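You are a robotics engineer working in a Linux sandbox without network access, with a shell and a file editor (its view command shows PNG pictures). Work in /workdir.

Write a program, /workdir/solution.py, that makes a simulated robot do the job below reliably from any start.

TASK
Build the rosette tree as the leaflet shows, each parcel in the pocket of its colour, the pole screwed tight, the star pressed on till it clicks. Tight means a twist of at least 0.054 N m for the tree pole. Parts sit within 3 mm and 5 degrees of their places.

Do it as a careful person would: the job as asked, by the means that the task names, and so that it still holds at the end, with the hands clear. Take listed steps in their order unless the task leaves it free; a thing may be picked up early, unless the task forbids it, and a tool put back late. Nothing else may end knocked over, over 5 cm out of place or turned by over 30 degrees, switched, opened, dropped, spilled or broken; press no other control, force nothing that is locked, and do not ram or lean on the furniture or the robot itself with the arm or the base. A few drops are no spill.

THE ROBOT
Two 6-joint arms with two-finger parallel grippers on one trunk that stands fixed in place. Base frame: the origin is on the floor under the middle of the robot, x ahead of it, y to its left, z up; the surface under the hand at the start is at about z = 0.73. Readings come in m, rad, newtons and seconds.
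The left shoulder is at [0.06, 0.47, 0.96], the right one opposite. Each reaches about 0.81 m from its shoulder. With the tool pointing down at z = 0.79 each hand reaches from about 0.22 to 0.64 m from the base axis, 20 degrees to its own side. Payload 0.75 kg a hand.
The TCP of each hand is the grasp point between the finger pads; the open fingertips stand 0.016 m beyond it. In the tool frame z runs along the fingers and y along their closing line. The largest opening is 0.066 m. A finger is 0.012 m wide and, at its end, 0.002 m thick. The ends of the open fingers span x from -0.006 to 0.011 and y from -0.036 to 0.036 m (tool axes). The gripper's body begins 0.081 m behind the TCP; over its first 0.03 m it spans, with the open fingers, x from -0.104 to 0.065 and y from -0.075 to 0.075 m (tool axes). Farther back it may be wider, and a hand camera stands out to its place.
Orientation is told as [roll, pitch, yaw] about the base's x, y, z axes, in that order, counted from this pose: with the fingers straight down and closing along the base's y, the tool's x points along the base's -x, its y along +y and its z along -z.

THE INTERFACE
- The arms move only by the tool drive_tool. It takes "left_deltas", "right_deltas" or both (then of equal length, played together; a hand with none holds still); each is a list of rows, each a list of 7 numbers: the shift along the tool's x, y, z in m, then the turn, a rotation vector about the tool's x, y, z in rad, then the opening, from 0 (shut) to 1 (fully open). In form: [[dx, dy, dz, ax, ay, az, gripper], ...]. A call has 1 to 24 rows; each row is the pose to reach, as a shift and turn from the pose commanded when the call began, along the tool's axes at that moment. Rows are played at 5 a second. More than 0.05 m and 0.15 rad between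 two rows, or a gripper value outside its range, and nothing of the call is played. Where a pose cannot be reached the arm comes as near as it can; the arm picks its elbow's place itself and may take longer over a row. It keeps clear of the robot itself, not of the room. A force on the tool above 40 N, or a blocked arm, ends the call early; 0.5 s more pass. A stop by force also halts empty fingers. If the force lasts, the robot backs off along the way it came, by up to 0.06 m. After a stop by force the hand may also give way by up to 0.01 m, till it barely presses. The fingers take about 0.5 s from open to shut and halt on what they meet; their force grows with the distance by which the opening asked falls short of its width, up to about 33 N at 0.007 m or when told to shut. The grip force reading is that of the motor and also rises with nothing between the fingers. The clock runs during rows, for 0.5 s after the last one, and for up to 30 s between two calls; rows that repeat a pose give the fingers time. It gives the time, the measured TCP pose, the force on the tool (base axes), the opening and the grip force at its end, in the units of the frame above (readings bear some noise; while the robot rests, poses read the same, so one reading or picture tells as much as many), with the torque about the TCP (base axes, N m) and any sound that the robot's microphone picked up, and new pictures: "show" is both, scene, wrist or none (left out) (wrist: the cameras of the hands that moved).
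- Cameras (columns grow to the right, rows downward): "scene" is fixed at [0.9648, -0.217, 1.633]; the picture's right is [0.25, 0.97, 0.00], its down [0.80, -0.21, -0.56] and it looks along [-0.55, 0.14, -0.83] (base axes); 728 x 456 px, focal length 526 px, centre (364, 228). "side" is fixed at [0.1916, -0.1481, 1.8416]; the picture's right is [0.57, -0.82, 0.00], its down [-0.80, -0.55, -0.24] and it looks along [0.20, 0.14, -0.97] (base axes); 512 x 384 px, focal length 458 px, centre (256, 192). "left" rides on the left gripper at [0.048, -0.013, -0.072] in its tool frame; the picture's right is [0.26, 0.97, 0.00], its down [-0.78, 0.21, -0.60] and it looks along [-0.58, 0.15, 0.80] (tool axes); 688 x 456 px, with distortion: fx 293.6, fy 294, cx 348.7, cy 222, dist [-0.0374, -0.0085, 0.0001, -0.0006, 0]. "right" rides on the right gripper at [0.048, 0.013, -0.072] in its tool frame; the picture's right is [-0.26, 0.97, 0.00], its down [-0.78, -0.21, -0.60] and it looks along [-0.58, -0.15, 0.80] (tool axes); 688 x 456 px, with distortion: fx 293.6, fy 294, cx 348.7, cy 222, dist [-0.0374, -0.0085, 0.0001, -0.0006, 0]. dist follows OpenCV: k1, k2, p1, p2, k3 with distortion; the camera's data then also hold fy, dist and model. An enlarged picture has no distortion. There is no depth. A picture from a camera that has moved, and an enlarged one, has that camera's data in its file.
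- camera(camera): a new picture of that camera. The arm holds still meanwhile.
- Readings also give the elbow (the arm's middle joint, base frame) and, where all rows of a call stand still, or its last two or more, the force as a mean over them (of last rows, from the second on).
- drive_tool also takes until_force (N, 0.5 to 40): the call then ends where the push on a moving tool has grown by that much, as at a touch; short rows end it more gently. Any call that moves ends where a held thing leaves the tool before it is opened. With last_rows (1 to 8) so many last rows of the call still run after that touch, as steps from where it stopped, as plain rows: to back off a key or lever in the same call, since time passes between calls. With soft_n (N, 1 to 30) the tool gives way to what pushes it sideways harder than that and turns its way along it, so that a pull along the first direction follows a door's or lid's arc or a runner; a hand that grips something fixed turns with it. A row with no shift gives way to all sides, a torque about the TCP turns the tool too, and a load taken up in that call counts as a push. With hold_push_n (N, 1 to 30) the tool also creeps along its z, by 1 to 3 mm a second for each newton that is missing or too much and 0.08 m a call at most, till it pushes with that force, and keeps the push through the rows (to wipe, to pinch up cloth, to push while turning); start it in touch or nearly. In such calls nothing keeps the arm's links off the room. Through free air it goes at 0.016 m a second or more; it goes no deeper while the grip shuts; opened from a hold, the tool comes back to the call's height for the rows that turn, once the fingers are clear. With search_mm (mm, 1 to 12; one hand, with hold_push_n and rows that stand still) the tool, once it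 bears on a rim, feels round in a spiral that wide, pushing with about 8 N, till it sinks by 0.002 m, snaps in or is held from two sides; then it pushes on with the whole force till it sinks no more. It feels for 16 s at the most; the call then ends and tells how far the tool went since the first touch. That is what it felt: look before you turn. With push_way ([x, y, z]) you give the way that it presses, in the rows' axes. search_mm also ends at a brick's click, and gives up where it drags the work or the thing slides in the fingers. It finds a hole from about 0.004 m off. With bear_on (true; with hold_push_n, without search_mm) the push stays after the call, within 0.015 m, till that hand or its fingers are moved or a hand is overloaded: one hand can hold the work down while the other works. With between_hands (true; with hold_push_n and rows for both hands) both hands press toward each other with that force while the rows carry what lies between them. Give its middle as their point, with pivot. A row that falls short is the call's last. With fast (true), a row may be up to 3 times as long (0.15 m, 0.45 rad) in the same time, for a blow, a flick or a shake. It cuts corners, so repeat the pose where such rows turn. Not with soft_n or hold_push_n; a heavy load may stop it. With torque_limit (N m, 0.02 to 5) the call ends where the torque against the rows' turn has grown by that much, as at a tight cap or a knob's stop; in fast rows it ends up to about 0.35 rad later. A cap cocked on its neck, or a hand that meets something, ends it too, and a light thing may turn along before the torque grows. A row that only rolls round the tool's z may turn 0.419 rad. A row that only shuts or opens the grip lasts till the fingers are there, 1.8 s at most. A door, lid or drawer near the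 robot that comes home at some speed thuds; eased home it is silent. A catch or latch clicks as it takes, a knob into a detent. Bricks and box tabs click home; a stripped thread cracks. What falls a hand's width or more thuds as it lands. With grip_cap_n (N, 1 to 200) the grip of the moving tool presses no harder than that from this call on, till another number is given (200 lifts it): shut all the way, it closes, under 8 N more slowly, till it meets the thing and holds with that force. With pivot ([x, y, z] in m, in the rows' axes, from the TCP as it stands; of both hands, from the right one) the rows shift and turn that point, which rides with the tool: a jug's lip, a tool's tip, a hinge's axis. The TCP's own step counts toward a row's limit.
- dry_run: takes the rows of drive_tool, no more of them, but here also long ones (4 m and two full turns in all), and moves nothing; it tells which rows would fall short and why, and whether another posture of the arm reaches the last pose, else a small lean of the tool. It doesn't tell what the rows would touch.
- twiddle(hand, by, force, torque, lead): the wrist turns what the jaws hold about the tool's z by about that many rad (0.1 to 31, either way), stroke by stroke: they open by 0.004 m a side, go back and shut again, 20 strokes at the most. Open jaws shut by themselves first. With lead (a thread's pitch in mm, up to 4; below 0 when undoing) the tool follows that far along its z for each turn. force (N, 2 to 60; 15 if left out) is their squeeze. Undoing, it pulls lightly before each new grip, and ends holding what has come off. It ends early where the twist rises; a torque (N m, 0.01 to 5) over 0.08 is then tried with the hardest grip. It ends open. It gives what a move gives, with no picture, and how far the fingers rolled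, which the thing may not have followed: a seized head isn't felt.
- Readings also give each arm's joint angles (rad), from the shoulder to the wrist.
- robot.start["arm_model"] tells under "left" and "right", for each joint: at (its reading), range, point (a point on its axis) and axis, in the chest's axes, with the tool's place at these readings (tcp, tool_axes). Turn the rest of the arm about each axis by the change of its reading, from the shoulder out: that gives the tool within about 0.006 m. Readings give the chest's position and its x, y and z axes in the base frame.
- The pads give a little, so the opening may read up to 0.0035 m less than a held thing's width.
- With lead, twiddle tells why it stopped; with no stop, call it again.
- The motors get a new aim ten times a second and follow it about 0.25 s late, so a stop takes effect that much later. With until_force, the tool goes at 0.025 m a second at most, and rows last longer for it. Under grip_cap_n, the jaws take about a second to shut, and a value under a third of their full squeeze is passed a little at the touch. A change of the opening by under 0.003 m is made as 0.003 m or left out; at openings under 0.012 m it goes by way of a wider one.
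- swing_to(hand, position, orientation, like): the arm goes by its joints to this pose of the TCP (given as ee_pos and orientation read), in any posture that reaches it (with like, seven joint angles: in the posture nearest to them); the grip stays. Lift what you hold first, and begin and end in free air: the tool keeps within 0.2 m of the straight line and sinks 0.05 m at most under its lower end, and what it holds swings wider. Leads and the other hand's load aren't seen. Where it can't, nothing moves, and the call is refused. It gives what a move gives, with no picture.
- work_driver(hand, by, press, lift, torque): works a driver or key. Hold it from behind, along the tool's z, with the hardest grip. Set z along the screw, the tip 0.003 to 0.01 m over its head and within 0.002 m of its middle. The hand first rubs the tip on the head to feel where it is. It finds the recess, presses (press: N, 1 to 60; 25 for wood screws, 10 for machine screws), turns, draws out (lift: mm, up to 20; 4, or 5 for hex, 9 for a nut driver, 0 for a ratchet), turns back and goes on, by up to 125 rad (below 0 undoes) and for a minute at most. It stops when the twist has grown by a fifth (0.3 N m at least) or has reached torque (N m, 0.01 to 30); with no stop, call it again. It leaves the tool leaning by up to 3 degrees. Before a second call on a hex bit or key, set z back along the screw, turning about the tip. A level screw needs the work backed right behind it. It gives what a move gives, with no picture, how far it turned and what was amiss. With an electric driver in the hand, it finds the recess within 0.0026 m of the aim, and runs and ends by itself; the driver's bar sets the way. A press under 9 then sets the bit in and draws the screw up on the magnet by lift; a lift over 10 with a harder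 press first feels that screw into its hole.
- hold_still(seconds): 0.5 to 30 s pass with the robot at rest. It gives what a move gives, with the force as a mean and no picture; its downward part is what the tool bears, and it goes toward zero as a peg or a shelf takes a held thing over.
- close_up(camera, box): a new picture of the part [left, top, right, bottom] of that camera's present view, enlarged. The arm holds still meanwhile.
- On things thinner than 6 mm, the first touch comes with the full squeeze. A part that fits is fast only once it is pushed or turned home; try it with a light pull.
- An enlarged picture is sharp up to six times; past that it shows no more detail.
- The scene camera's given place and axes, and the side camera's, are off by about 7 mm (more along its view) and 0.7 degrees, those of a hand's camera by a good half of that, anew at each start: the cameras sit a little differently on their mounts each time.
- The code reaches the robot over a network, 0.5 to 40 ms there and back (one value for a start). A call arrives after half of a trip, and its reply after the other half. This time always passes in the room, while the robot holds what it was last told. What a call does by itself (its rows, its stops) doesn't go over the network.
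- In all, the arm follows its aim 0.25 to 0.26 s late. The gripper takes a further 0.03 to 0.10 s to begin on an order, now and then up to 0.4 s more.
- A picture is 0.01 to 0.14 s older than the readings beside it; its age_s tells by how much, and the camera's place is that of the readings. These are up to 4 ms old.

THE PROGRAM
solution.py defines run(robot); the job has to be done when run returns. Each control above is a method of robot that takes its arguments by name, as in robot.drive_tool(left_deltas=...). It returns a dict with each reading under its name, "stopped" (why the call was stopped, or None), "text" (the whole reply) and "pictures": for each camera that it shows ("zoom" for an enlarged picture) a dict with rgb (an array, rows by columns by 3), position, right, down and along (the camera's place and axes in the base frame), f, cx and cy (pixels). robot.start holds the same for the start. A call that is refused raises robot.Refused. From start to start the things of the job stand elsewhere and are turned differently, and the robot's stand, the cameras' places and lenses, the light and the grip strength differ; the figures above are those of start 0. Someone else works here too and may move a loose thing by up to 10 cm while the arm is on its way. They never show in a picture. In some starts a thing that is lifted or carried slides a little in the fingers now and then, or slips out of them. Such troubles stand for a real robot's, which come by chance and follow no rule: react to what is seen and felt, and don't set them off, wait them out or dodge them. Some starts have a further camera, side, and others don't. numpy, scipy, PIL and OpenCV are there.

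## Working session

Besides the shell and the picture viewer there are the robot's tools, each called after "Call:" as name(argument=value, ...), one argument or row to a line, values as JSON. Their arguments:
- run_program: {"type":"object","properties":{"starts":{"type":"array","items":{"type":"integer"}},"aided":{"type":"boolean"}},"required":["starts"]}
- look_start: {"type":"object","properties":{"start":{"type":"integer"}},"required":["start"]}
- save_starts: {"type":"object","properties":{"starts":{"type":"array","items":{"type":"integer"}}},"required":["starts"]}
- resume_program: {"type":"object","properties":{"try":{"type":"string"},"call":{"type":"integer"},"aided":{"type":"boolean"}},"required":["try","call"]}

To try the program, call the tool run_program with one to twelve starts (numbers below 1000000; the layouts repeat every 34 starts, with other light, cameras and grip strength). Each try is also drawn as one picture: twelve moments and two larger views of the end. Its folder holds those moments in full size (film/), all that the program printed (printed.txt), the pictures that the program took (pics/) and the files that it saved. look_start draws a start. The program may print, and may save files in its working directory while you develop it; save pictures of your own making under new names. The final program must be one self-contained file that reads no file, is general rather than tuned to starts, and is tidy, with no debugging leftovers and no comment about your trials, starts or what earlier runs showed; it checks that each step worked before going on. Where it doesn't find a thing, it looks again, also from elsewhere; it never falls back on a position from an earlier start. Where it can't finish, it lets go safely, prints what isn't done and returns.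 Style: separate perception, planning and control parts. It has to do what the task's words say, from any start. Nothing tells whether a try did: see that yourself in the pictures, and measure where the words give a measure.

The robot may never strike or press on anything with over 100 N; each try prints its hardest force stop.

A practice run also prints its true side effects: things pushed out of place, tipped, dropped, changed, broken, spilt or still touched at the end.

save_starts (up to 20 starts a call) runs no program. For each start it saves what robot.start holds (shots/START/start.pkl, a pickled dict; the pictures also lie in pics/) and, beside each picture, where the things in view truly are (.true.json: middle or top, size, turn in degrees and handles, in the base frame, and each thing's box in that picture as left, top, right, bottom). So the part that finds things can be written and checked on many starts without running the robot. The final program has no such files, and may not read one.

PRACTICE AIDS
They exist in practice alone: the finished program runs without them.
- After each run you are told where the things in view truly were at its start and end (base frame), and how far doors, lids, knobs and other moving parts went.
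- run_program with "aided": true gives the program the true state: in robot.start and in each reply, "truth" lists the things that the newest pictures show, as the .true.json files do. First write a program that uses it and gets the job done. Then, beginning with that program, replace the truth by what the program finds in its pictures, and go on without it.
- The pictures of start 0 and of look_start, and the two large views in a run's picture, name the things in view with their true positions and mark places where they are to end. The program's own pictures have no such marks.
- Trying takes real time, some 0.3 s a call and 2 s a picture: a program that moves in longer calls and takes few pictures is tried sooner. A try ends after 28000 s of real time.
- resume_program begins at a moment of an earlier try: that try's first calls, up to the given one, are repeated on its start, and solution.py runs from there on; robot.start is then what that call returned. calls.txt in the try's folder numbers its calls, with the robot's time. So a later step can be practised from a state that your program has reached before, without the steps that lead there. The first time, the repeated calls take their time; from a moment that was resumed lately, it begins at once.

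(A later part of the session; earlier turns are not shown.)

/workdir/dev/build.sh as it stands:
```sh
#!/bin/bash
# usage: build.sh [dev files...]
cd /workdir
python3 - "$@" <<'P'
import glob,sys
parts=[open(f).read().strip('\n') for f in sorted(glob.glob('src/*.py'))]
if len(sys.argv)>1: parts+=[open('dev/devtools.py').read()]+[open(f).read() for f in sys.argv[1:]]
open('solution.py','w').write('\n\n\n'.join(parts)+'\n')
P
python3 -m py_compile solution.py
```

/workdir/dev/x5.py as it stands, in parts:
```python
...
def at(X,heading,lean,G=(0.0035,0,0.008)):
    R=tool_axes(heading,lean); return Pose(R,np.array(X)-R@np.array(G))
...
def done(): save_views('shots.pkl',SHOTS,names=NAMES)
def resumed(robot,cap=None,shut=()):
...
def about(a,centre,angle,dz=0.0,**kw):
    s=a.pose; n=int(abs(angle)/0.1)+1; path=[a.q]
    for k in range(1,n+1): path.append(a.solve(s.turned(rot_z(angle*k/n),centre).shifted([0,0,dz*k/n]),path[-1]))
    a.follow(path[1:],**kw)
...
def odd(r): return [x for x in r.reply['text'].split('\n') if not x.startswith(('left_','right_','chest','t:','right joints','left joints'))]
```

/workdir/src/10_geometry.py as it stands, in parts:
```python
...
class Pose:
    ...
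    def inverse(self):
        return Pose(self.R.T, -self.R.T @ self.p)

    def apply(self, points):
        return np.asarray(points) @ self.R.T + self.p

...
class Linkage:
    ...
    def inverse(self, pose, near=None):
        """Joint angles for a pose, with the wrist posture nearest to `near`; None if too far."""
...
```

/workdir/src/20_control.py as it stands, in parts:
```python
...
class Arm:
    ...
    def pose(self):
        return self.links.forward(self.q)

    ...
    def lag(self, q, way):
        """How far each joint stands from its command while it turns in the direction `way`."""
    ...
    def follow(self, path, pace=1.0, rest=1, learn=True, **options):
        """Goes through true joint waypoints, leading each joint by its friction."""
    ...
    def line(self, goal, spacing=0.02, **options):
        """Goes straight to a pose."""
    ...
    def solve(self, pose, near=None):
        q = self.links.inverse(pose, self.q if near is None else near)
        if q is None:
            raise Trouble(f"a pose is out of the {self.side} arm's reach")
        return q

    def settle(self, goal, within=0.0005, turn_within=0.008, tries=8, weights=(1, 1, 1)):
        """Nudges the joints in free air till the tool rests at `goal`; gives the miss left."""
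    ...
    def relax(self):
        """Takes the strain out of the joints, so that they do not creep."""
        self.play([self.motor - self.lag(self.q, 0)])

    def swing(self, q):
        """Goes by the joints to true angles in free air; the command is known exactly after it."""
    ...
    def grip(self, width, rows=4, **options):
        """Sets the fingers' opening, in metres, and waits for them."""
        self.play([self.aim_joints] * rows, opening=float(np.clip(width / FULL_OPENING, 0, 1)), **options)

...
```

```bash
cd /workdir && grep torque_limit runs/015*/calls.log | cut -c1-330
```

```text
#10 drive_tool {'right_deltas': 16, 'torque_limit': 0.02} | t: 284.8 ; right joints allow a turn about the tool's z of: [3.316, -2.618]
#17 drive_tool {'right_deltas': 16, 'torque_limit': 0.06} | t: 298.8 ; right joints allow a turn about the tool's z of: [3.316, -2.618]
#23 drive_tool {'right_deltas': 16, 'torque_limit': 0.15} | t: 311.4 ; right joints allow a turn about the tool's z of: [3.316, -2.618]
#31 drive_tool {'right_deltas': 17, 'torque_limit': 0.02} | t: 328.0 ; right joints allow a turn about the tool's z of: [3.316, -2.618]
#37 drive_tool {'right_deltas': 16, 'torque_limit': 0.06} | t: 341.2 ; right joints allow a turn about the tool's z of: [2.967, -2.967] ; stopped in row 10 (right hand): the torque grew by the amount asked; the commanded pose is now the measured one
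#45 drive_tool {'right_deltas': 15, 'torque_limit': 0.06} | t: 358.4 ; right joints allow a turn about the tool's z of: [3.316, -2.618]
#51 drive_tool {'right_deltas': 16, 'torque_limit': 0.1} | t: 373.4 ; right joints allow a turn about the tool's z of: [3.316, -2.618]
#57 drive_tool {'right_deltas': 16, 'torque_limit': 0.06} | t: 388.7 ; right joints allow a turn about the tool's z of: [3.316, -2.618] ; stopped in row 16 (right hand): the torque grew by the amount asked; the commanded pose is now the measured one
#64 drive_tool {'right_deltas': 16, 'torque_limit': 0.1} | t: 404.2 ; right joints allow a turn about the tool's z of: [3.316, -2.618]
#70 drive_tool {'right_deltas': 16, 'torque_limit': 0.15} | t: 419.0 ; right joints allow a turn about the tool's z of: [3.316, -2.618]
#76 drive_tool {'right_deltas': 15, 'torque_limit': 0.2} | t: 432.4 ; right joints allow a turn about the tool's z of: [3.316, -2.618]
#82 drive_tool {'right_deltas': 16, 'torque_limit': 0.3} | t: 445.6 ; right joints allow a turn about the tool's z of: [3.316, -2.618]
```

```bash
cd /workdir && cat > dev/e7.py <<'E'
class Late:
    def __init__(s,robot): s.r=robot; s.n=0
    def __getattr__(s,k): return getattr(s.r,k)
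    def drive_tool(s,**kw):
        for row in kw['right_deltas'][s.n:] if s.n else []: row[6]=0.0
        return s.r.drive_tool(**kw)
def run(robot):
    robot,l,r=resumed(robot); late=r.robot=Late(robot)
    H=np.array([0.4716,-0.0655,0.7598]); T=H+[0.0,0,0.118]; G=np.array([0.0035,0,0.008])
    r.line(at(T,0,1.4,G))
    for k,(cap,lim) in enumerate(((24,0.06),(24,0.1),(24,0.15),(24,0.2),(24,0.3),(12,0.06),(12,0.1),(12,0.15))):
        r.grip(0.018,rows=3); path=[r.q]
        for h in np.linspace(0.0 if k==0 else 0.5,1.2,12): path.append(r.solve(at(T,h,1.4,G),path[-1]))
        r.follow(path[1:]); r.settle(at(T,1.2,1.4,G),0.001,tries=3); r.relax(); late.n=6
        try: about(r,H,-1.0,pace=0.5,torque_limit=lim,grip_cap_n=cap)
        except Trouble as e: print(odd(r)[-1][:30],end=' '); r.swing(r.q-r.lag(r.q,0))
        late.n=0
        R=r.pose.R; print(k,cap,lim,r.reply['right_grasp_force'],r.width,round(math.atan2(R[1,2],R[0,2]),2))
    for cap in (0,8,14):
        r.grip(0.02,rows=3); r.line(at(T+[0,0,0.02],0.75,1.4,G)); r.line(at(T+[0,0,0.01],0.75,1.4,G))
        if cap: r.grip(0,rows=9,grip_cap_n=cap)
        for dz in(0.005,-0.005,-0.015,-0.025):
            r.line(at(T+[0,0,dz],0.75,1.4,G),rest=3,learn=False); print(cap,dz,round((r.pose.apply(G)-T)[2]*1e3,1),r.force,r.reply['right_grasp_force'])
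    done()
E
dev/build.sh dev/x5.py dev/e7.py
```

```text
(no output)
```

Call:
resume_program(
  try="013_start5",
  call=165,
)

```text
start 5: the program ran to its end; ended at 425 s after 72 calls; force stops 0; side effects: tr pole is still touched; picture: runs/016_start5/film.png
truly, at the start (base frame, m): red toy parcel middle [0.36, -0.136, 0.751], turned 157.0 degrees; blue toy parcel middle [0.276, 0.049, 0.751], turned -32.0 degrees; red toy parcel middle [0.569, -0.052, 0.751], turned -116.0 degrees; blue toy parcel middle [0.545, -0.234, 0.751], turned 135.0 degrees; tree trunk middle [0.567, 0.004, 0.764], turned -104.0 degrees; giant green rosette middle [0.532, 0.202, 0.751], turned -90.0 degrees; red spacer bead middle [0.443, 0.367, 0.735], turned 123.0 degrees; huge cream rosette middle [0.571, -0.416, 0.749], turned -99.0 degrees; red spacer bead middle [0.367, 0.095, 0.744], turned 81.0 degrees; large green rosette middle [0.442, -0.217, 0.75], turned -90.0 degrees; red spacer bead middle [0.251, 0.173, 0.744], turned -5.0 degrees; medium cream rosette middle [0.442, 0.09, 0.75], turned -90.0 degrees; red spacer bead middle [0.256, -0.035, 0.744], turned -129.0 degrees; small green rosette middle [0.395, -0.4, 0.75], turned 68.0 degrees; red spacer bead middle [0.302, -0.008, 0.744], turned -50.0 degrees; little cream rosette middle [0.328, 0.219, 0.749], turned 49.0 degrees
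truly, at the end (base frame, m): red toy parcel middle [0.36, -0.136, 0.751], turned 157.0 degrees; blue toy parcel middle [0.276, 0.049, 0.751], turned -33.0 degrees; red toy parcel middle [0.569, -0.052, 0.751], turned -116.0 degrees; blue toy parcel middle [0.545, -0.234, 0.751], turned 135.0 degrees; tree trunk middle [0.567, 0.004, 0.764], turned -104.0 degrees; giant green rosette middle [0.532, 0.202, 0.751], turned -90.0 degrees; red spacer bead middle [0.443, 0.367, 0.735], turned 123.0 degrees; huge cream rosette middle [0.571, -0.417, 0.749], turned -100.0 degrees; red spacer bead middle [0.367, 0.095, 0.744], turned 81.0 degrees; large green rosette middle [0.442, -0.217, 0.75], turned -90.0 degrees; medium cream rosette middle [0.442, 0.09, 0.75], turned -90.0 degrees; red spacer bead middle [0.256, -0.035, 0.744], turned -129.0 degrees; small green rosette middle [0.395, -0.4, 0.75], turned 68.0 degrees; red spacer bead middle [0.302, -0.008, 0.744], turned -50.0 degrees; little cream rosette middle [0.328, 0.219, 0.749], turned 49.0 degrees; red spacer bead middle [0.581, -0.107, 0.744], turned -154.0 degrees
stopped in row 13 (right hand) 0 24 0.06 21.7 0.0086 0.66
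1 24 0.1 22.2 0.0086 0.2
2 24 0.15 22.7 0.0086 0.2
3 24 0.2 22.1 0.0086 0.2
4 24 0.3 22.9 0.0086 0.2
5 12 0.06 19.6 0.0086 0.2
6 12 0.1 14.6 0.0089 0.2
7 12 0.15 14.2 0.0086 0.2
0 0.005 3.6 [-8.1 -5.7  5.8] 0.0
0 -0.005 -5.1 [-7.3 -6.8  6.5] 0.1
0 -0.015 -15.2 [-7.7 -5.8  7.3] 0.1
0 -0.025 -24.8 [-5.7 -9.2  7.3] 0.0
8 0.005 10.3 [-9.2 -7.8  8.5] 7.8
8 -0.005 5.1 [-6.3 -7.1  9.9] 8.0
8 -0.015 -4.5 [-0.9 -1.3  7.5] 20.7
8 -0.025 -5.8 [-6.9 -9.7 16.6] 19.5
14 0.005 7.2 [ 0.8  2.2 -5.9] 15.5
14 -0.005 4.1 [-10.6 -11.   13. ] 15.8
14 -0.015 -1.9 [-5.3 -8.  14.3] 24.2
14 -0.025 -3.1 [-7.  -5.3 17.2] 23.3
```

```bash
cd /workdir && cat > dev/e7.py <<'E'
def run(robot):
    robot,l,r=resumed(robot)
    H=np.array([0.4716,-0.0655,0.7598]); T=H+[0.0,0,0.118]; G=np.array([0.0035,0,0.008])
    t=robot.close_up(camera='left',box=[300,60,420,140]).get('truth'); print(str(t)[:1500])
    r.line(at(T,0,1.4,G))
    for gz in (-0.015,-0.006,0.0,0.004,0.007,0.010,0.013):
        G=np.array([0.0035,0,gz])
        r.grip(0.02,rows=3); r.line(at(T+[0,0,0.06],0.75,1.4,G)); r.line(at(T+[0,0,0.05],0.75,1.4,G)); r.settle(at(T+[0,0,0.05],0.75,1.4,G),0.001,tries=3)
        r.grip(0,rows=5,grip_cap_n=200); print('gz',gz,'w',r.width,r.reply['right_grasp_force'],end=' | ')
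        for dz in(0.02,0.0,-0.02):
            try: r.line(at(T+[0,0,dz],0.75,1.4,G),rest=3,learn=False,pace=0.2)
            except Trouble: print('stop',odd(r)); r.swing(r.q); break
            P=r.pose.inverse().apply(np.r_[T[:2],r.pose.p[2]])
            print(round(((r.pose.apply(G)-T)[2]-0.05)*1e3,1),r.force[2],r.width,round(P[2]*1e3,1),end=' | ')
        print(); r.relax()
    done()
E
dev/build.sh dev/x5.py dev/e7.py
```

```text
(no output)
```

Call:
resume_program(
  try="013_start5",
  call=165,
  aided=true,
)

```text
start 5: the program ran to its end; ended at 367 s after 64 calls; force stops 0; side effects: tr pole is still touched; picture: runs/017_start5/film.png
truly, at the start (base frame, m): red toy parcel middle [0.36, -0.136, 0.751], turned 157.0 degrees; blue toy parcel middle [0.276, 0.049, 0.751], turned -32.0 degrees; red toy parcel middle [0.569, -0.052, 0.751], turned -116.0 degrees; blue toy parcel middle [0.545, -0.234, 0.751], turned 135.0 degrees; tree trunk middle [0.567, 0.004, 0.764], turned -104.0 degrees; giant green rosette middle [0.532, 0.202, 0.751], turned -90.0 degrees; red spacer bead middle [0.443, 0.367, 0.735], turned 123.0 degrees; huge cream rosette middle [0.571, -0.416, 0.749], turned -99.0 degrees; red spacer bead middle [0.367, 0.095, 0.744], turned 81.0 degrees; large green rosette middle [0.442, -0.217, 0.75], turned -90.0 degrees; red spacer bead middle [0.251, 0.173, 0.744], turned -5.0 degrees; medium cream rosette middle [0.442, 0.09, 0.75], turned -90.0 degrees; red spacer bead middle [0.256, -0.035, 0.744], turned -129.0 degrees; small green rosette middle [0.395, -0.4, 0.75], turned 68.0 degrees; red spacer bead middle [0.302, -0.008, 0.744], turned -50.0 degrees; little cream rosette middle [0.328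, 0.219, 0.749], turned 49.0 degrees
truly, at the end (base frame, m): red toy parcel middle [0.36, -0.136, 0.751], turned 157.0 degrees; blue toy parcel middle [0.276, 0.049, 0.751], turned -33.0 degrees; red toy parcel middle [0.569, -0.052, 0.751], turned -116.0 degrees; blue toy parcel middle [0.545, -0.234, 0.751], turned 135.0 degrees; tree trunk middle [0.567, 0.004, 0.764], turned -104.0 degrees; giant green rosette middle [0.532, 0.202, 0.751], turned -90.0 degrees; red spacer bead middle [0.443, 0.367, 0.735], turned 123.0 degrees; huge cream rosette middle [0.571, -0.417, 0.749], turned -100.0 degrees; red spacer bead middle [0.367, 0.095, 0.744], turned 81.0 degrees; large green rosette middle [0.442, -0.217, 0.75], turned -90.0 degrees; medium cream rosette middle [0.442, 0.09, 0.75], turned -90.0 degrees; red spacer bead middle [0.256, -0.035, 0.744], turned -129.0 degrees; small green rosette middle [0.395, -0.4, 0.75], turned 68.0 degrees; red spacer bead middle [0.302, -0.008, 0.744], turned -50.0 degrees; little cream rosette middle [0.328, 0.219, 0.749], turned 49.0 degrees; red spacer bead middle [0.581, -0.107, 0.744], turned -154.0 degrees
[{'name': 'red toy parcel', 'centre': [0.36, -0.136, 0.751], 'size': [0.026, 0.026, 0.024], 'yaw': 157.0, 'tilt': 0, 'foot_top_z': [0.739, 0.763]}, {'name': 'blue toy parcel', 'centre': [0.276, 0.049, 0.751], 'size': [0.026, 0.026, 0.024], 'yaw': -33.0, 'tilt': 0, 'foot_top_z': [0.739, 0.763]}, {'name': 'red toy parcel', 'centre': [0.569, -0.052, 0.751], 'size': [0.026, 0.026, 0.024], 'yaw': -116.0, 'tilt': 0, 'foot_top_z': [0.739, 0.763]}, {'name': 'blue toy parcel', 'centre': [0.545, -0.234, 0.751], 'size': [0.026, 0.026, 0.024], 'yaw': 135.0, 'tilt': 0, 'foot_top_z': [0.739, 0.763]}, {'name': 'tree trunk', 'centre':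 [0.567, 0.004, 0.764], 'size': [0.026, 0.026, 0.05], 'yaw': -104.0, 'tilt': 0, 'foot_top_z': [0.739, 0.789]}, {'name': 'giant green rosette', 'centre': [0.532, 0.202, 0.751], 'size': [0.136, 0.129, 0.024], 'yaw': -90.0, 'tilt': 0, 'foot_top_z': [0.739, 0.763]}, {'name': 'red spacer bead', 'centre': [0.443, 0.367, 0.735], 'size': [0.022, 0.022, 0.01], 'yaw': 123.0, 'tilt': 0, 'foot_top_z': [0.73, 0.74]}, {'name': 'huge cream rosette', 'centre': [0.571, -0.417, 0.749], 'size': [0.122, 0.116, 0.024], 'yaw': -100.0, 'tilt': 7, 'foot_top_z': [0.729, 0.77]}, {'name': 'red spacer bead', 'centre': [0.367, 0.095, 0.744], 'size': [0.022, 0.022, 0.01], 'yaw': 81.0, 'tilt': 0, 'foot_top_z': [0.739, 0.749]}, {'name': 'large green rosette', 'centre': [0.442, -0.217, 0.75], 'size': [0.107, 0.102, 0.023], 'yaw': -90.0, 'tilt': 0, 'foot_top_z': [0.739, 0.762]}, {'name': 'red sp
gz -0.015 w 0.003 29.1 | -5.0 18.0 0.0023 -19.1 | -11.5 24.8 0.0017 -22.4 | -24.5 28.2 0.001 -24.3 | 
gz -0.006 w 0.005 28.8 | -4.2 18.4 0.0043 -9.4 | -16.4 19.7 0.0033 -12.9 | -29.8 23.0 0.003 -14.5 | 
gz 0.0 w 0.0059 29.1 | -3.0 19.5 0.0053 -4.0 | -14.5 21.2 0.0046 -7.5 | -29.5 24.2 0.0043 -9.0 | 
gz 0.004 w 0.0083 29.5 | -3.8 18.0 0.0059 -0.6 | -14.5 23.4 0.0053 -3.1 | -37.2 21.4 0.0053 -3.5 | 
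gz 0.007 w 0.0086 28.9 | -6.8 14.0 0.0063 1.6 | -16.3 21.8 0.0059 0.2 | -33.0 20.9 0.0056 -1.6 | 
gz 0.01 w 0.0086 28.9 | -6.1 17.9 0.0086 5.7 | -21.0 16.6 0.0063 2.6 | -34.4 22.0 0.0059 1.5 | 
gz 0.013 w 0.0086 29.0 | -5.7 18.0 0.0086 8.8 | -20.8 16.1 0.0086 6.9 | -40.7 17.8 0.0086 6.3 |
```

```bash
cd /workdir && ls && ls src dev tmp && wc -l src/* dev/* && cat src/00_header.py src/10_geometry.py
```

```text
__pycache__
dev
pics
runs
shots
solution.py
src
start0
tmp
dev:
ba0.py
base0.py
build.sh
devtools.py
e1.py
e2.py
e3.py
e4.py
e5.py
e6.py
e7.py
e8.py
ik0.py
kin0.py
plot.py
x5.py

src:
00_header.py
10_geometry.py
15_shapes.py
20_control.py
30_views.py
35_fit.py

tmp:
a.png
a1.py
a2.py
a3.py
a4.py
a5.py
a6.py
a7.py
b.png
big0.pkl
big5.pkl
big8.pkl
c.png
cal5.txt
cal_004_start0.pkl
cal_004_start5.pkl
cal_004_start8.pkl
d.png
m0.png
m12.png
m18.png
m6.png
mk_tracks.py
o0.png
o10.png
ortho.py
pre.py
show.py
t1.py
t2.py
t3.py
tr_004_start0.pkl
tr_004_start5.pkl
tr_004_start8.pkl
   13 src/00_header.py
  143 src/10_geometry.py
  128 src/15_shapes.py
  182 src/20_control.py
  141 src/30_views.py
  115 src/35_fit.py
   83 dev/ba0.py
   47 dev/base0.py
   10 dev/build.sh
   24 dev/devtools.py
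   23 dev/e1.py
   32 dev/e2.py
   15 dev/e3.py
   55 dev/e4.py
   18 dev/e5.py
   30 dev/e6.py
   16 dev/e7.py
   14 dev/e8.py
   19 dev/ik0.py
   29 dev/kin0.py
   19 dev/plot.py
   37 dev/x5.py
 1193 total
"""Builds the rosette tree: parcels, pole, trunk, rosettes with beads between them, and the star."""

import itertools
import math

import cv2
import numpy as np
from scipy.spatial.transform import Rotation

FULL_OPENING = 0.066
TABLE, MAT = 0.730, 0.739


# =============================================================================================
# Geometry and kinematics
# =============================================================================================

UP = np.array([0.0, 0.0, 1.0])
TOOL_DOWN = np.diag([-1.0, 1.0, -1.0])


def unit(v):
    return v / np.linalg.norm(v, axis=-1, keepdims=True)


def wrap(angle, period=2 * np.pi):
    return (angle + period / 2) % period - period / 2


def rot_z(a):
    c, s = math.cos(a), math.sin(a)
    return np.array([[c, -s, 0.0], [s, c, 0.0], [0.0, 0.0, 1.0]])


def rot_y(a):
    c, s = math.cos(a), math.sin(a)
    return np.array([[c, 0.0, s], [0.0, 1.0, 0.0], [-s, 0.0, c]])


def rot_exp(vector):
    return cv2.Rodrigues(np.asarray(vector, float))[0]


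def rot_log(matrix):
    return Rotation.from_matrix(matrix).as_rotvec()


def rot_between(a, b):
    """The smallest rotation that takes the unit vector a to b."""
    axis = np.cross(a, b)
    sine = np.linalg.norm(axis)
    return np.eye(3) if sine < 1e-9 else rot_exp(axis / sine * math.atan2(sine, a @ b))


def angle_between(a, b):
    return math.atan2(np.linalg.norm(np.cross(a, b)), a @ b)


def level(heading):
    return np.array([math.cos(heading), math.sin(heading), 0.0])


def tool_axes(heading, lean):
    """Tool axes with a level closing line, the fingers leaning from straight down to `heading`."""
    return rot_z(heading) @ rot_y(-lean) @ TOOL_DOWN


class Pose:
    """A rigid transform with the rotation R and the position p."""

    def __init__(self, R=None, p=(0.0, 0.0, 0.0)):
        self.R = np.eye(3) if R is None else R
        self.p = np.array(p, float)

    def __matmul__(self, other):
        return Pose(self.R @ other.R, self.R @ other.p + self.p)

    def inverse(self):
        return Pose(self.R.T, -self.R.T @ self.p)

    def apply(self, points):
        return np.asarray(points) @ self.R.T + self.p

    def shifted(self, shift):
        return Pose(self.R, self.p + shift)

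    def turned(self, rotation, centre):
        return Pose(rotation @ self.R, rotation @ (self.p - centre) + centre)

    def gap(self, other):
        """Distance and angle to another pose."""
        cosine = (np.sum(self.R * other.R) - 1) / 2
        return np.linalg.norm(self.p - other.p), math.acos(min(1.0, max(-1.0, cosine)))

    def towards(self, other, part):
        turn = rot_exp(part * rot_log(self.R.T @ other.R))
        return Pose(self.R @ turn, self.p + part * (other.p - self.p))


class Linkage:
    """One arm's kinematics. Joints: waist, shoulder, elbow, forearm roll, wrist pitch, roll."""

    JOINTS = [0, 1, 3, 4, 5, 6]

    def __init__(self, model, chest):
        points = np.array(model["point"])[self.JOINTS]
        axes = np.array(model["axis"])[self.JOINTS]
        forearm, hand = points[4] - points[2], np.array(model["tcp"]) - points[4]
        self.signs = np.sign([axes[0, 2], 1, 1, axes[3] @ forearm, 1, axes[5] @ hand])
        at = self.from_readings(model["at"])
        self.shoulder = points[1] + np.round(chest, 2)
        self.upper = (rot_z(at[0]) @ rot_y(at[1])).T @ (points[2] - points[1]) * [1, 0, 1]
        self.forearm, self.hand = np.linalg.norm(forearm), np.linalg.norm(hand)
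        self.limits = np.sort(np.array(model["range"])[self.JOINTS] * self.signs[:, None])

    def from_readings(self, angles):
        return np.array(angles)[self.JOINTS] * self.signs

    def to_readings(self, q):
        return np.insert(q * self.signs, 2, 0.0).tolist()

    def chain(self, q):
        """Elbow, wrist, tool pose and the joints' axes."""
        waist = rot_z(q[0])
        fore = waist @ rot_y(q[1] + q[2])
        rolled = fore @ rot_z(q[3])
        R = rolled @ rot_y(q[4]) @ rot_z(q[5])
        elbow = self.shoulder + waist @ rot_y(q[1]) @ self.upper
        wrist = elbow + self.forearm * fore[:, 2]
        axes = np.array([UP, waist[:, 1], waist[:, 1], fore[:, 2], rolled[:, 1], R[:, 2]])
        return elbow, wrist, Pose(R, wrist + self.hand * R[:, 2]), axes

    def forward(self, q):
        return self.chain(q)[2]

    def jacobian(self, q):
        elbow, wrist, tool, axes = self.chain(q)
        origins = np.array([self.shoulder, self.shoulder, elbow, wrist, wrist, wrist])
        return np.vstack([np.cross(axes, tool.p - origins).T, axes.T])

    def inverse(self, pose, near=None):
        """Joint angles for a pose, with the wrist posture nearest to `near`; None if too far."""
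        x, y, z = pose.p - self.hand * pose.R[:, 2] - self.shoulder
        upper, crook = math.hypot(self.upper[0], self.upper[2]), math.atan2(*self.upper[::2])
        cosine = (x * x + y * y + z * z - upper ** 2 - self.forearm ** 2) / (2 * upper * self.forearm)
        if abs(cosine) >= 1:
            return None
        bend = math.acos(cosine)
        rise = math.atan2(self.forearm * math.sin(bend), upper + self.forearm * cosine)
        arm = [math.atan2(y, x), math.atan2(math.hypot(x, y), z) - rise - crook, bend + crook]
        rest = (rot_z(arm[0]) @ rot_y(arm[1] + arm[2])).T @ pose.R
        roll, pitch = math.atan2(rest[1, 2], rest[0, 2]), math.acos(min(1.0, max(-1.0, rest[2, 2])))
        if abs(wrap(roll - (0.0 if near is None else near[3]))) > np.pi / 2:
            roll, pitch = wrap(roll + np.pi), -pitch
        last = (rot_z(roll) @ rot_y(pitch)).T @ rest
        return np.array(arm + [roll, pitch, math.atan2(last[1, 0], last[0, 0])])
```

```bash
cd /workdir && cat src/15_shapes.py src/20_control.py
```

```text
# =============================================================================================
# The shapes of the parts and of the hand
# =============================================================================================

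class Solid:
    """A surface of quadrilaterals that knows which of its edges a camera sees.

    Each loft is a stack of closed rings, listed so that the outside is on the right when one
    walks along the rings' own way (counter-clockwise) with the next ring overhead. It comes with
    one material per band; bands whose material is None only hide other things.
    """

    def __init__(self, *lofts):
        quads, materials, edges, sides = [], [], [], []
        for rings, bands in lofts:
            count, first = rings.shape[1], len(quads)
            for k, j in itertools.product(range(len(bands)), range(count)):
                here, after = first + k * count + j, (j + 1) % count
                quads.append([rings[k, j], rings[k, after], rings[k + 1, after], rings[k + 1, j]])
                materials.append(bands[k])
                edges.append([rings[k, after], rings[k + 1, after]])
                sides.append([here, here - j + after])
                if k:
                    edges.append([rings[k, j], rings[k, after]])
                    sides.append([here, here - count])
        self.quads, self.materials = np.array(quads), np.array(materials, object)
        normals = np.cross(self.quads[:, 2] - self.quads[:, 0], self.quads[:, 3] - self.quads[:, 1])
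        self.areas, self.normals = np.linalg.norm(normals, axis=1) / 2, unit(normals)
        drawn = np.array([m is not None for m in materials])[np.array(sides)].all(1)
        self.edges, self.sides = np.array(edges)[drawn], np.array(sides)[drawn]
        self.sharp = (self.normals[self.sides[:, 0]] * self.normals[self.sides[:, 1]]).sum(1) < 0.8

    def facing(self, eye):
        return ((eye - self.quads[:, 0]) * self.normals).sum(1) > 0

    def hides(self, points, eye):
        """Which points lie behind this solid, seen from `eye`."""
        front = self.facing(eye)
        quads, normals, rays = self.quads[front] - eye, self.normals[front], points - eye
        walls = np.cross(np.roll(quads, -1, axis=1), quads)
        within = (rays @ walls.reshape(-1, 3).T).reshape(len(points), -1, 4).min(2) >= -1e-14
        return (within & (rays @ normals.T < (quads[:, 0] * normals).sum(1) - 1.5e-4)).any(1)

    def outline(self, eye, spacing):
        """Points and directions along the creases and contours that are seen from `eye`."""
        front = self.facing(eye)[self.sides].sum(1)
        edges = self.edges[(front == 1) | (self.sharp & (front == 2))]
        spans = edges[:, 1] - edges[:, 0]
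        ends = np.cumsum(np.linalg.norm(spans, axis=1))
        places = np.arange(spacing / 2, ends[-1], spacing)
        which = np.searchsorted(ends, places)
        along = unit(spans[which])
        points = edges[which, 1] - along * (ends[which] - places)[:, None]
        seen = ~self.hides(points, eye)
        return points[seen], along[seen]


def ring(xy, z):
    return np.c_[xy, np.full(len(xy), z)]


def lathe(profile, bands, count=24):
    """A loft round the z axis through (radius, height) points in millimetres, from the foot up."""
    angles = np.arange(count) * 2 * np.pi / count
    circle = np.c_[np.cos(angles), np.sin(angles)] * 2 / (1 + math.cos(np.pi / count))
    return np.array([ring(r * circle, z) for r, z in profile]) / 1000, bands


def prism(polygon, profile, bands, centre=(0, 0)):
    """A loft of a polygon through (scale, height) points, in millimetres."""
    return np.array([ring(scale * np.array(polygon) + centre, z) for scale, z in profile]) / 1000, bands


SQUARE = [(0.5, -0.5), (0.5, 0.5), (-0.5, 0.5), (-0.5, -0.5)]
BORE = [(6.5, 0), (5.55, -0.95)]
POCKETS = [("blue", -1, -1), ("red", -1, 1), ("red", 1, -1), ("blue", 1, 1)]
POCKET_SPACING, POCKET_DEPTH = 0.036, 0.008
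POLE_LENGTH, STUD_LENGTH = 0.227, 0.006

# Each part's frame lies in the middle of its top; the star's at the mouth of its socket.
BEAD = Solid(lathe([(8.8, -10), (10.1, -8.5), (10.8, -6.7), (11, -5), (10.8, -3.3), (10.1, -1.5), (8.8, 0)]
                   + BORE + [(5.55, -9)], ["red"] * 7 + ["bore"] * 2))
TRUNK = Solid(lathe([(0, -50), (13, -50), (13, -0.2), (12.8, 0)] + BORE + [(5.55, -49)], ["brown"] * 4 + ["bore"] * 2))
CUP = Solid(lathe([(0, -32), (14, -32), (14, 0), (6.3, 0), (6.3, -20)], ["wood"] * 3 + ["bore"]))
POLE = Solid(lathe([(0, -233), (3, -233), (3, -227), (5, -227), (5, -1.8), (3.2, 0), (0, 0)],
                   ["steel"] * 2 + ["wood"] * 4))


def base_solid(size=120, pocket=27, spacing=36, depth=8, hole=3.5):
    lofts = [prism(SQUARE, [(size, -8), (size, 0), (size - 1, 0)], ["brown"] * 2),
             lathe([(8, 0), (hole, 0), (hole, -depth)], ["brown", "bore"])]
    for colour, *corner in POCKETS:
        rings, bands = prism(SQUARE, [(size / 2, 0), (pocket, 0), (pocket, -depth), (0, -depth)],
                             ["brown", "brown", colour], spacing * np.array(corner))
        rings[0, :, :2] += (size / 4 - spacing) * np.array(corner) / 1000
        lofts.append((rings, bands))
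    return Solid(*lofts)


BASE = base_solid()


def parcel_solid(colour):
    return Solid(prism(SQUARE, [(0, -24), (26, -24), (26, 0), (0, 0)], [colour] * 3))


def rosette_solid(colour, diameter):
    return Solid(lathe([(diameter / 2, -19), (11, -11), (11, 0)] + BORE + [(5.55, -14)],
                       [None, "wood", "wood", "bore", "bore"]))


def star_solid():
    angles = np.pi / 2 + np.arange(10) * np.pi / 5
    points = np.c_[np.cos(angles), np.sin(angles)] * np.tile([25, 12.3], 5)[:, None]
    rings, bands = prism(points, [(0, -4), (1, -4), (1, 4), (0, 4)], ["glitter"] * 3, (0, 27))
    socket = lathe([(5.3, 10), (5.3, 1), (6.3, 0), (9.7, 0), (9.7, 16), (0, 16)], ["bore"] * 2 + ["gold"] * 3)
    return Solid((rings[..., [2, 0, 1]], bands), socket)


STAR = star_solid()


def finger_lofts(width):
    """Both fingers at an opening, in the tool's frame."""
    sections = [(-72, -20, 20, 7.5, 29), (-52, -29, 28, 6.8, 28), (-34, -22.5, 17, 5.0, 25), (16.3, -1.6, 8.3, 0, 1.6)]
    rings = np.array([ring([(x1, y0), (x1, y1), (x0, y1), (x0, y0)], z) for z, x0, x1, y0, y1 in sections])
    rings = np.r_[rings, rings[-1:] * 0 + rings[-1].mean(0)] / 1000 + [0, width / 2, 0]
    return [(side, [None, None, "black", "black"]) for side in (rings, rings[:, ::-1] * [1, -1, 1])]
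# =============================================================================================
# Control
# =============================================================================================

class Trouble(Exception):
    """A step did not go as planned."""


class Arm:
    """Moves one arm to true poses, making up for its encoder offsets, sag and friction.

    `motor` holds the joint angles as the motors read them, `q` the true ones.
    """

    ROW_SHIFT, ROW_TURN, ROW_JOINT = 0.04, 0.13, 0.2
    AT_REST = np.array([3, 3, 3, 8, 8, 8]) * 1e-4

    def __init__(self, robot, side):
        self.robot, self.side = robot, side
        self.links = Linkage(robot.start["arm_model"][side], robot.start["chest position"])
        self.offsets = np.zeros(6)
        self.lens_error = Pose()
        self.learned_lag = {1: np.zeros(6), -1: np.zeros(6)}
        self.opening = 1.0
        self.note(robot.start)
        self.aim, self.aim_joints = self.links.forward(self.motor), self.motor.copy()

    # ----- readings

    def note(self, reply):
        """Takes over the readings of a reply; the fine TCP reading refines the coarse joints."""
        def read(name):
            return reply[f"{self.side}_{name}"]
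        coarse = self.links.from_readings(read("joint angles"))
        model = self.links.forward(coarse)
        axes = Rotation.from_euler("xyz", read("orientation")).as_matrix() @ TOOL_DOWN
        miss = np.r_[read("ee_pos") - model.p, rot_log(axes @ model.R.T)]
        weights = 1 / np.array([1e-4] * 3 + [1.2e-3] * 3)
        J = self.links.jacobian(coarse) * weights[:, None]
        self.motor = coarse + np.linalg.solve(J.T @ J + np.eye(6) / 7e-4 ** 2, J.T @ (miss * weights))
        self.width, self.force = read("grip_width"), np.array(read("force"))
        self.reply = reply

    @property
    def q(self):
        return self.motor + self.offsets

    @property
    def pose(self):
        return self.links.forward(self.q)

    # ----- the joints' friction

    def lag(self, q, way):
        """How far each joint stands from its command while it turns in the direction `way`."""
        upper = math.sin(q[1] + 0.2)
        fore = math.sin(q[1] + q[2])
        hand = self.links.forward(q).R[:, 2] @ level(q[0])
        rising = np.array([-3.2, -3.3 + 8 * upper + 1.1 * fore + 3.5 * hand, -4.5 + 4.2 * fore + 1.7 * hand,
                           -3.5, -4.5 + 3.8 * hand, -4.5]) * 1e-3 + self.learned_lag[1]
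        falling = np.array([2.4, 5.6 + 28.8 * upper + 21.5 * fore + 4.9 * hand, 14 * fore - 1.9 * hand,
                            4.5, 2.8 + 6 * hand, 3.0]) * 1e-3 + self.learned_lag[-1]
        return (rising * (1 + way) + falling * (1 - way)) / 2

    def learn_lag(self, moved, rate):
        for way in (1, -1):
            surprise = self.motor - self.aim_joints - self.lag(self.q, way)
            sliding = moved * way > 3 * self.AT_REST
            self.learned_lag[way] += rate * np.clip(surprise, -0.01, 0.01) * sliding * [1, 1, 1, 0, 1, 0]

    # ----- moves

    def play(self, commands, opening=None, **options):
        """Plays motor commands, one a row, in as few calls as the row limits allow."""
        if opening is not None:
            self.opening = opening
        rows, last = [], self.aim
        for command in commands:
            pose = self.links.forward(command)
            shift, turn = last.gap(pose)
            parts = int(max(shift / 0.049, turn / 0.147)) + 1
            rows += [last.towards(pose, k / parts) for k in range(1, parts)] + [pose]
            last = pose
        for first in range(0, len(rows), 24):
            batch = rows[first:first + 24]
            back = self.aim.inverse()
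            deltas = [[*step.p, *rot_log(step.R), self.opening] for step in (back @ row for row in batch)]
            deltas = np.array(deltas).tolist()
            self.note(self.robot.drive_tool(**{f"{self.side}_deltas": deltas}, **options))
            self.aim = batch[-1]
            if self.reply["stopped"]:
                self.aim, self.aim_joints = self.links.forward(self.motor), self.motor.copy()
                raise Trouble(f"the {self.side} arm was stopped: {self.reply['stopped']}")
        self.aim_joints = np.array(commands[-1])

    def follow(self, path, pace=1.0, rest=1, learn=True, **options):
        """Goes through true joint waypoints, leading each joint by its friction."""
        points = [self.q]
        for target in path:
            start = points[-1]
            probes = [self.links.forward(start + (target - start) * k / 4) for k in range(5)]
            shift, turn = 4 * np.max([a.gap(b) for a, b in zip(probes, probes[1:])], axis=0)
            size = max(shift / self.ROW_SHIFT, turn / self.ROW_TURN, np.abs(target - start).max() / self.ROW_JOINT)
            count = int(size / pace) + 1
            points += [start + (target - start) * k / count for k in range(1, count + 1)]
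        points = np.array(points)
        steps = np.diff(points, axis=0)
        commands = [q - self.offsets - self.lag(q, np.clip(step / self.AT_REST / 2, -1, 1))
                    for q, step in zip(points[1:], steps)]
        self.play(commands + commands[-1:] * rest, **options)
        if learn:
            self.learn_lag(steps[-1], 0.15)

    def line(self, goal, spacing=0.02, **options):
        """Goes straight to a pose."""
        start, path = self.pose, [self.q]
        shift, turn = start.gap(goal)
        count = int(max(shift / spacing, turn / 0.1)) + 1
        for k in range(1, count + 1):
            path.append(self.solve(start.towards(goal, k / count), path[-1]))
        self.follow(path[1:], **options)

    def solve(self, pose, near=None):
        q = self.links.inverse(pose, self.q if near is None else near)
        if q is None:
            raise Trouble(f"a pose is out of the {self.side} arm's reach")
        return q

    def settle(self, goal, within=0.0005, turn_within=0.008, tries=8, weights=(1, 1, 1)):
        """Nudges the joints in free air till the tool rests at `goal`; gives the miss left."""
        extra, last_way = np.zeros(6), np.zeros(6)
        for attempt in range(tries + 1):
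            now = self.pose
            miss = np.r_[goal.p - now.p, rot_log(goal.R @ now.R.T)]
            distance = np.linalg.norm(miss[:3] * weights)
            if attempt == tries or (distance < within and np.linalg.norm(miss[3:]) < turn_within):
                break
            scale = np.r_[weights, [0.06] * 3]
            J = self.links.jacobian(self.q) * scale[:, None]
            step = np.linalg.solve(J.T @ J + 0.012 ** 2 * np.eye(6), J.T @ (miss * scale))
            way = np.sign(step) * (np.abs(step) > self.AT_REST)
            extra *= way == last_way
            before = self.motor
            self.play([before + (step + extra) * np.abs(way) - self.lag(self.q, way)] * 2)
            extra += 0.7 * np.clip(step - (self.motor - before), -0.006, 0.006) * np.abs(way)
            last_way = way
        return distance

    def relax(self):
        """Takes the strain out of the joints, so that they do not creep."""
        self.play([self.motor - self.lag(self.q, 0)])

    def swing(self, q):
        """Goes by the joints to true angles in free air; the command is known exactly after it."""
        command = q - self.offsets
        pose = self.links.forward(command)
        angles = Rotation.from_matrix(pose.R @ TOOL_DOWN).as_euler("xyz")
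        self.note(self.robot.swing_to(hand=self.side, position=pose.p.tolist(), orientation=angles.tolist(),
                                      like=self.links.to_readings(command)))
        self.aim, self.aim_joints = pose, command

    def grip(self, width, rows=4, **options):
        """Sets the fingers' opening, in metres, and waits for them."""
        self.play([self.aim_joints] * rows, opening=float(np.clip(width / FULL_OPENING, 0, 1)), **options)

    # ----- the hand's camera

    def true_camera(self, view):
        """Where the camera truly was when it took a picture."""
        mount = self.links.forward(view.motor).inverse() @ view.read
        return self.links.forward(view.motor + self.offsets) @ self.lens_error @ mount

    def look(self, box=None):
        if box is None:
            picture = self.robot.camera(camera=self.side)["pictures"][self.side]
        else:
            picture = self.robot.close_up(camera=self.side, box=[int(b) for b in box])["pictures"]["zoom"]
        view = View(picture, self.side)
        view.motor, view.tool, view.width = self.motor, self.pose, self.width
        view.pose = self.true_camera(view)
        view.screens = [(Solid(*finger_lofts(self.width + 0.001)), view.tool)]
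        return view
```

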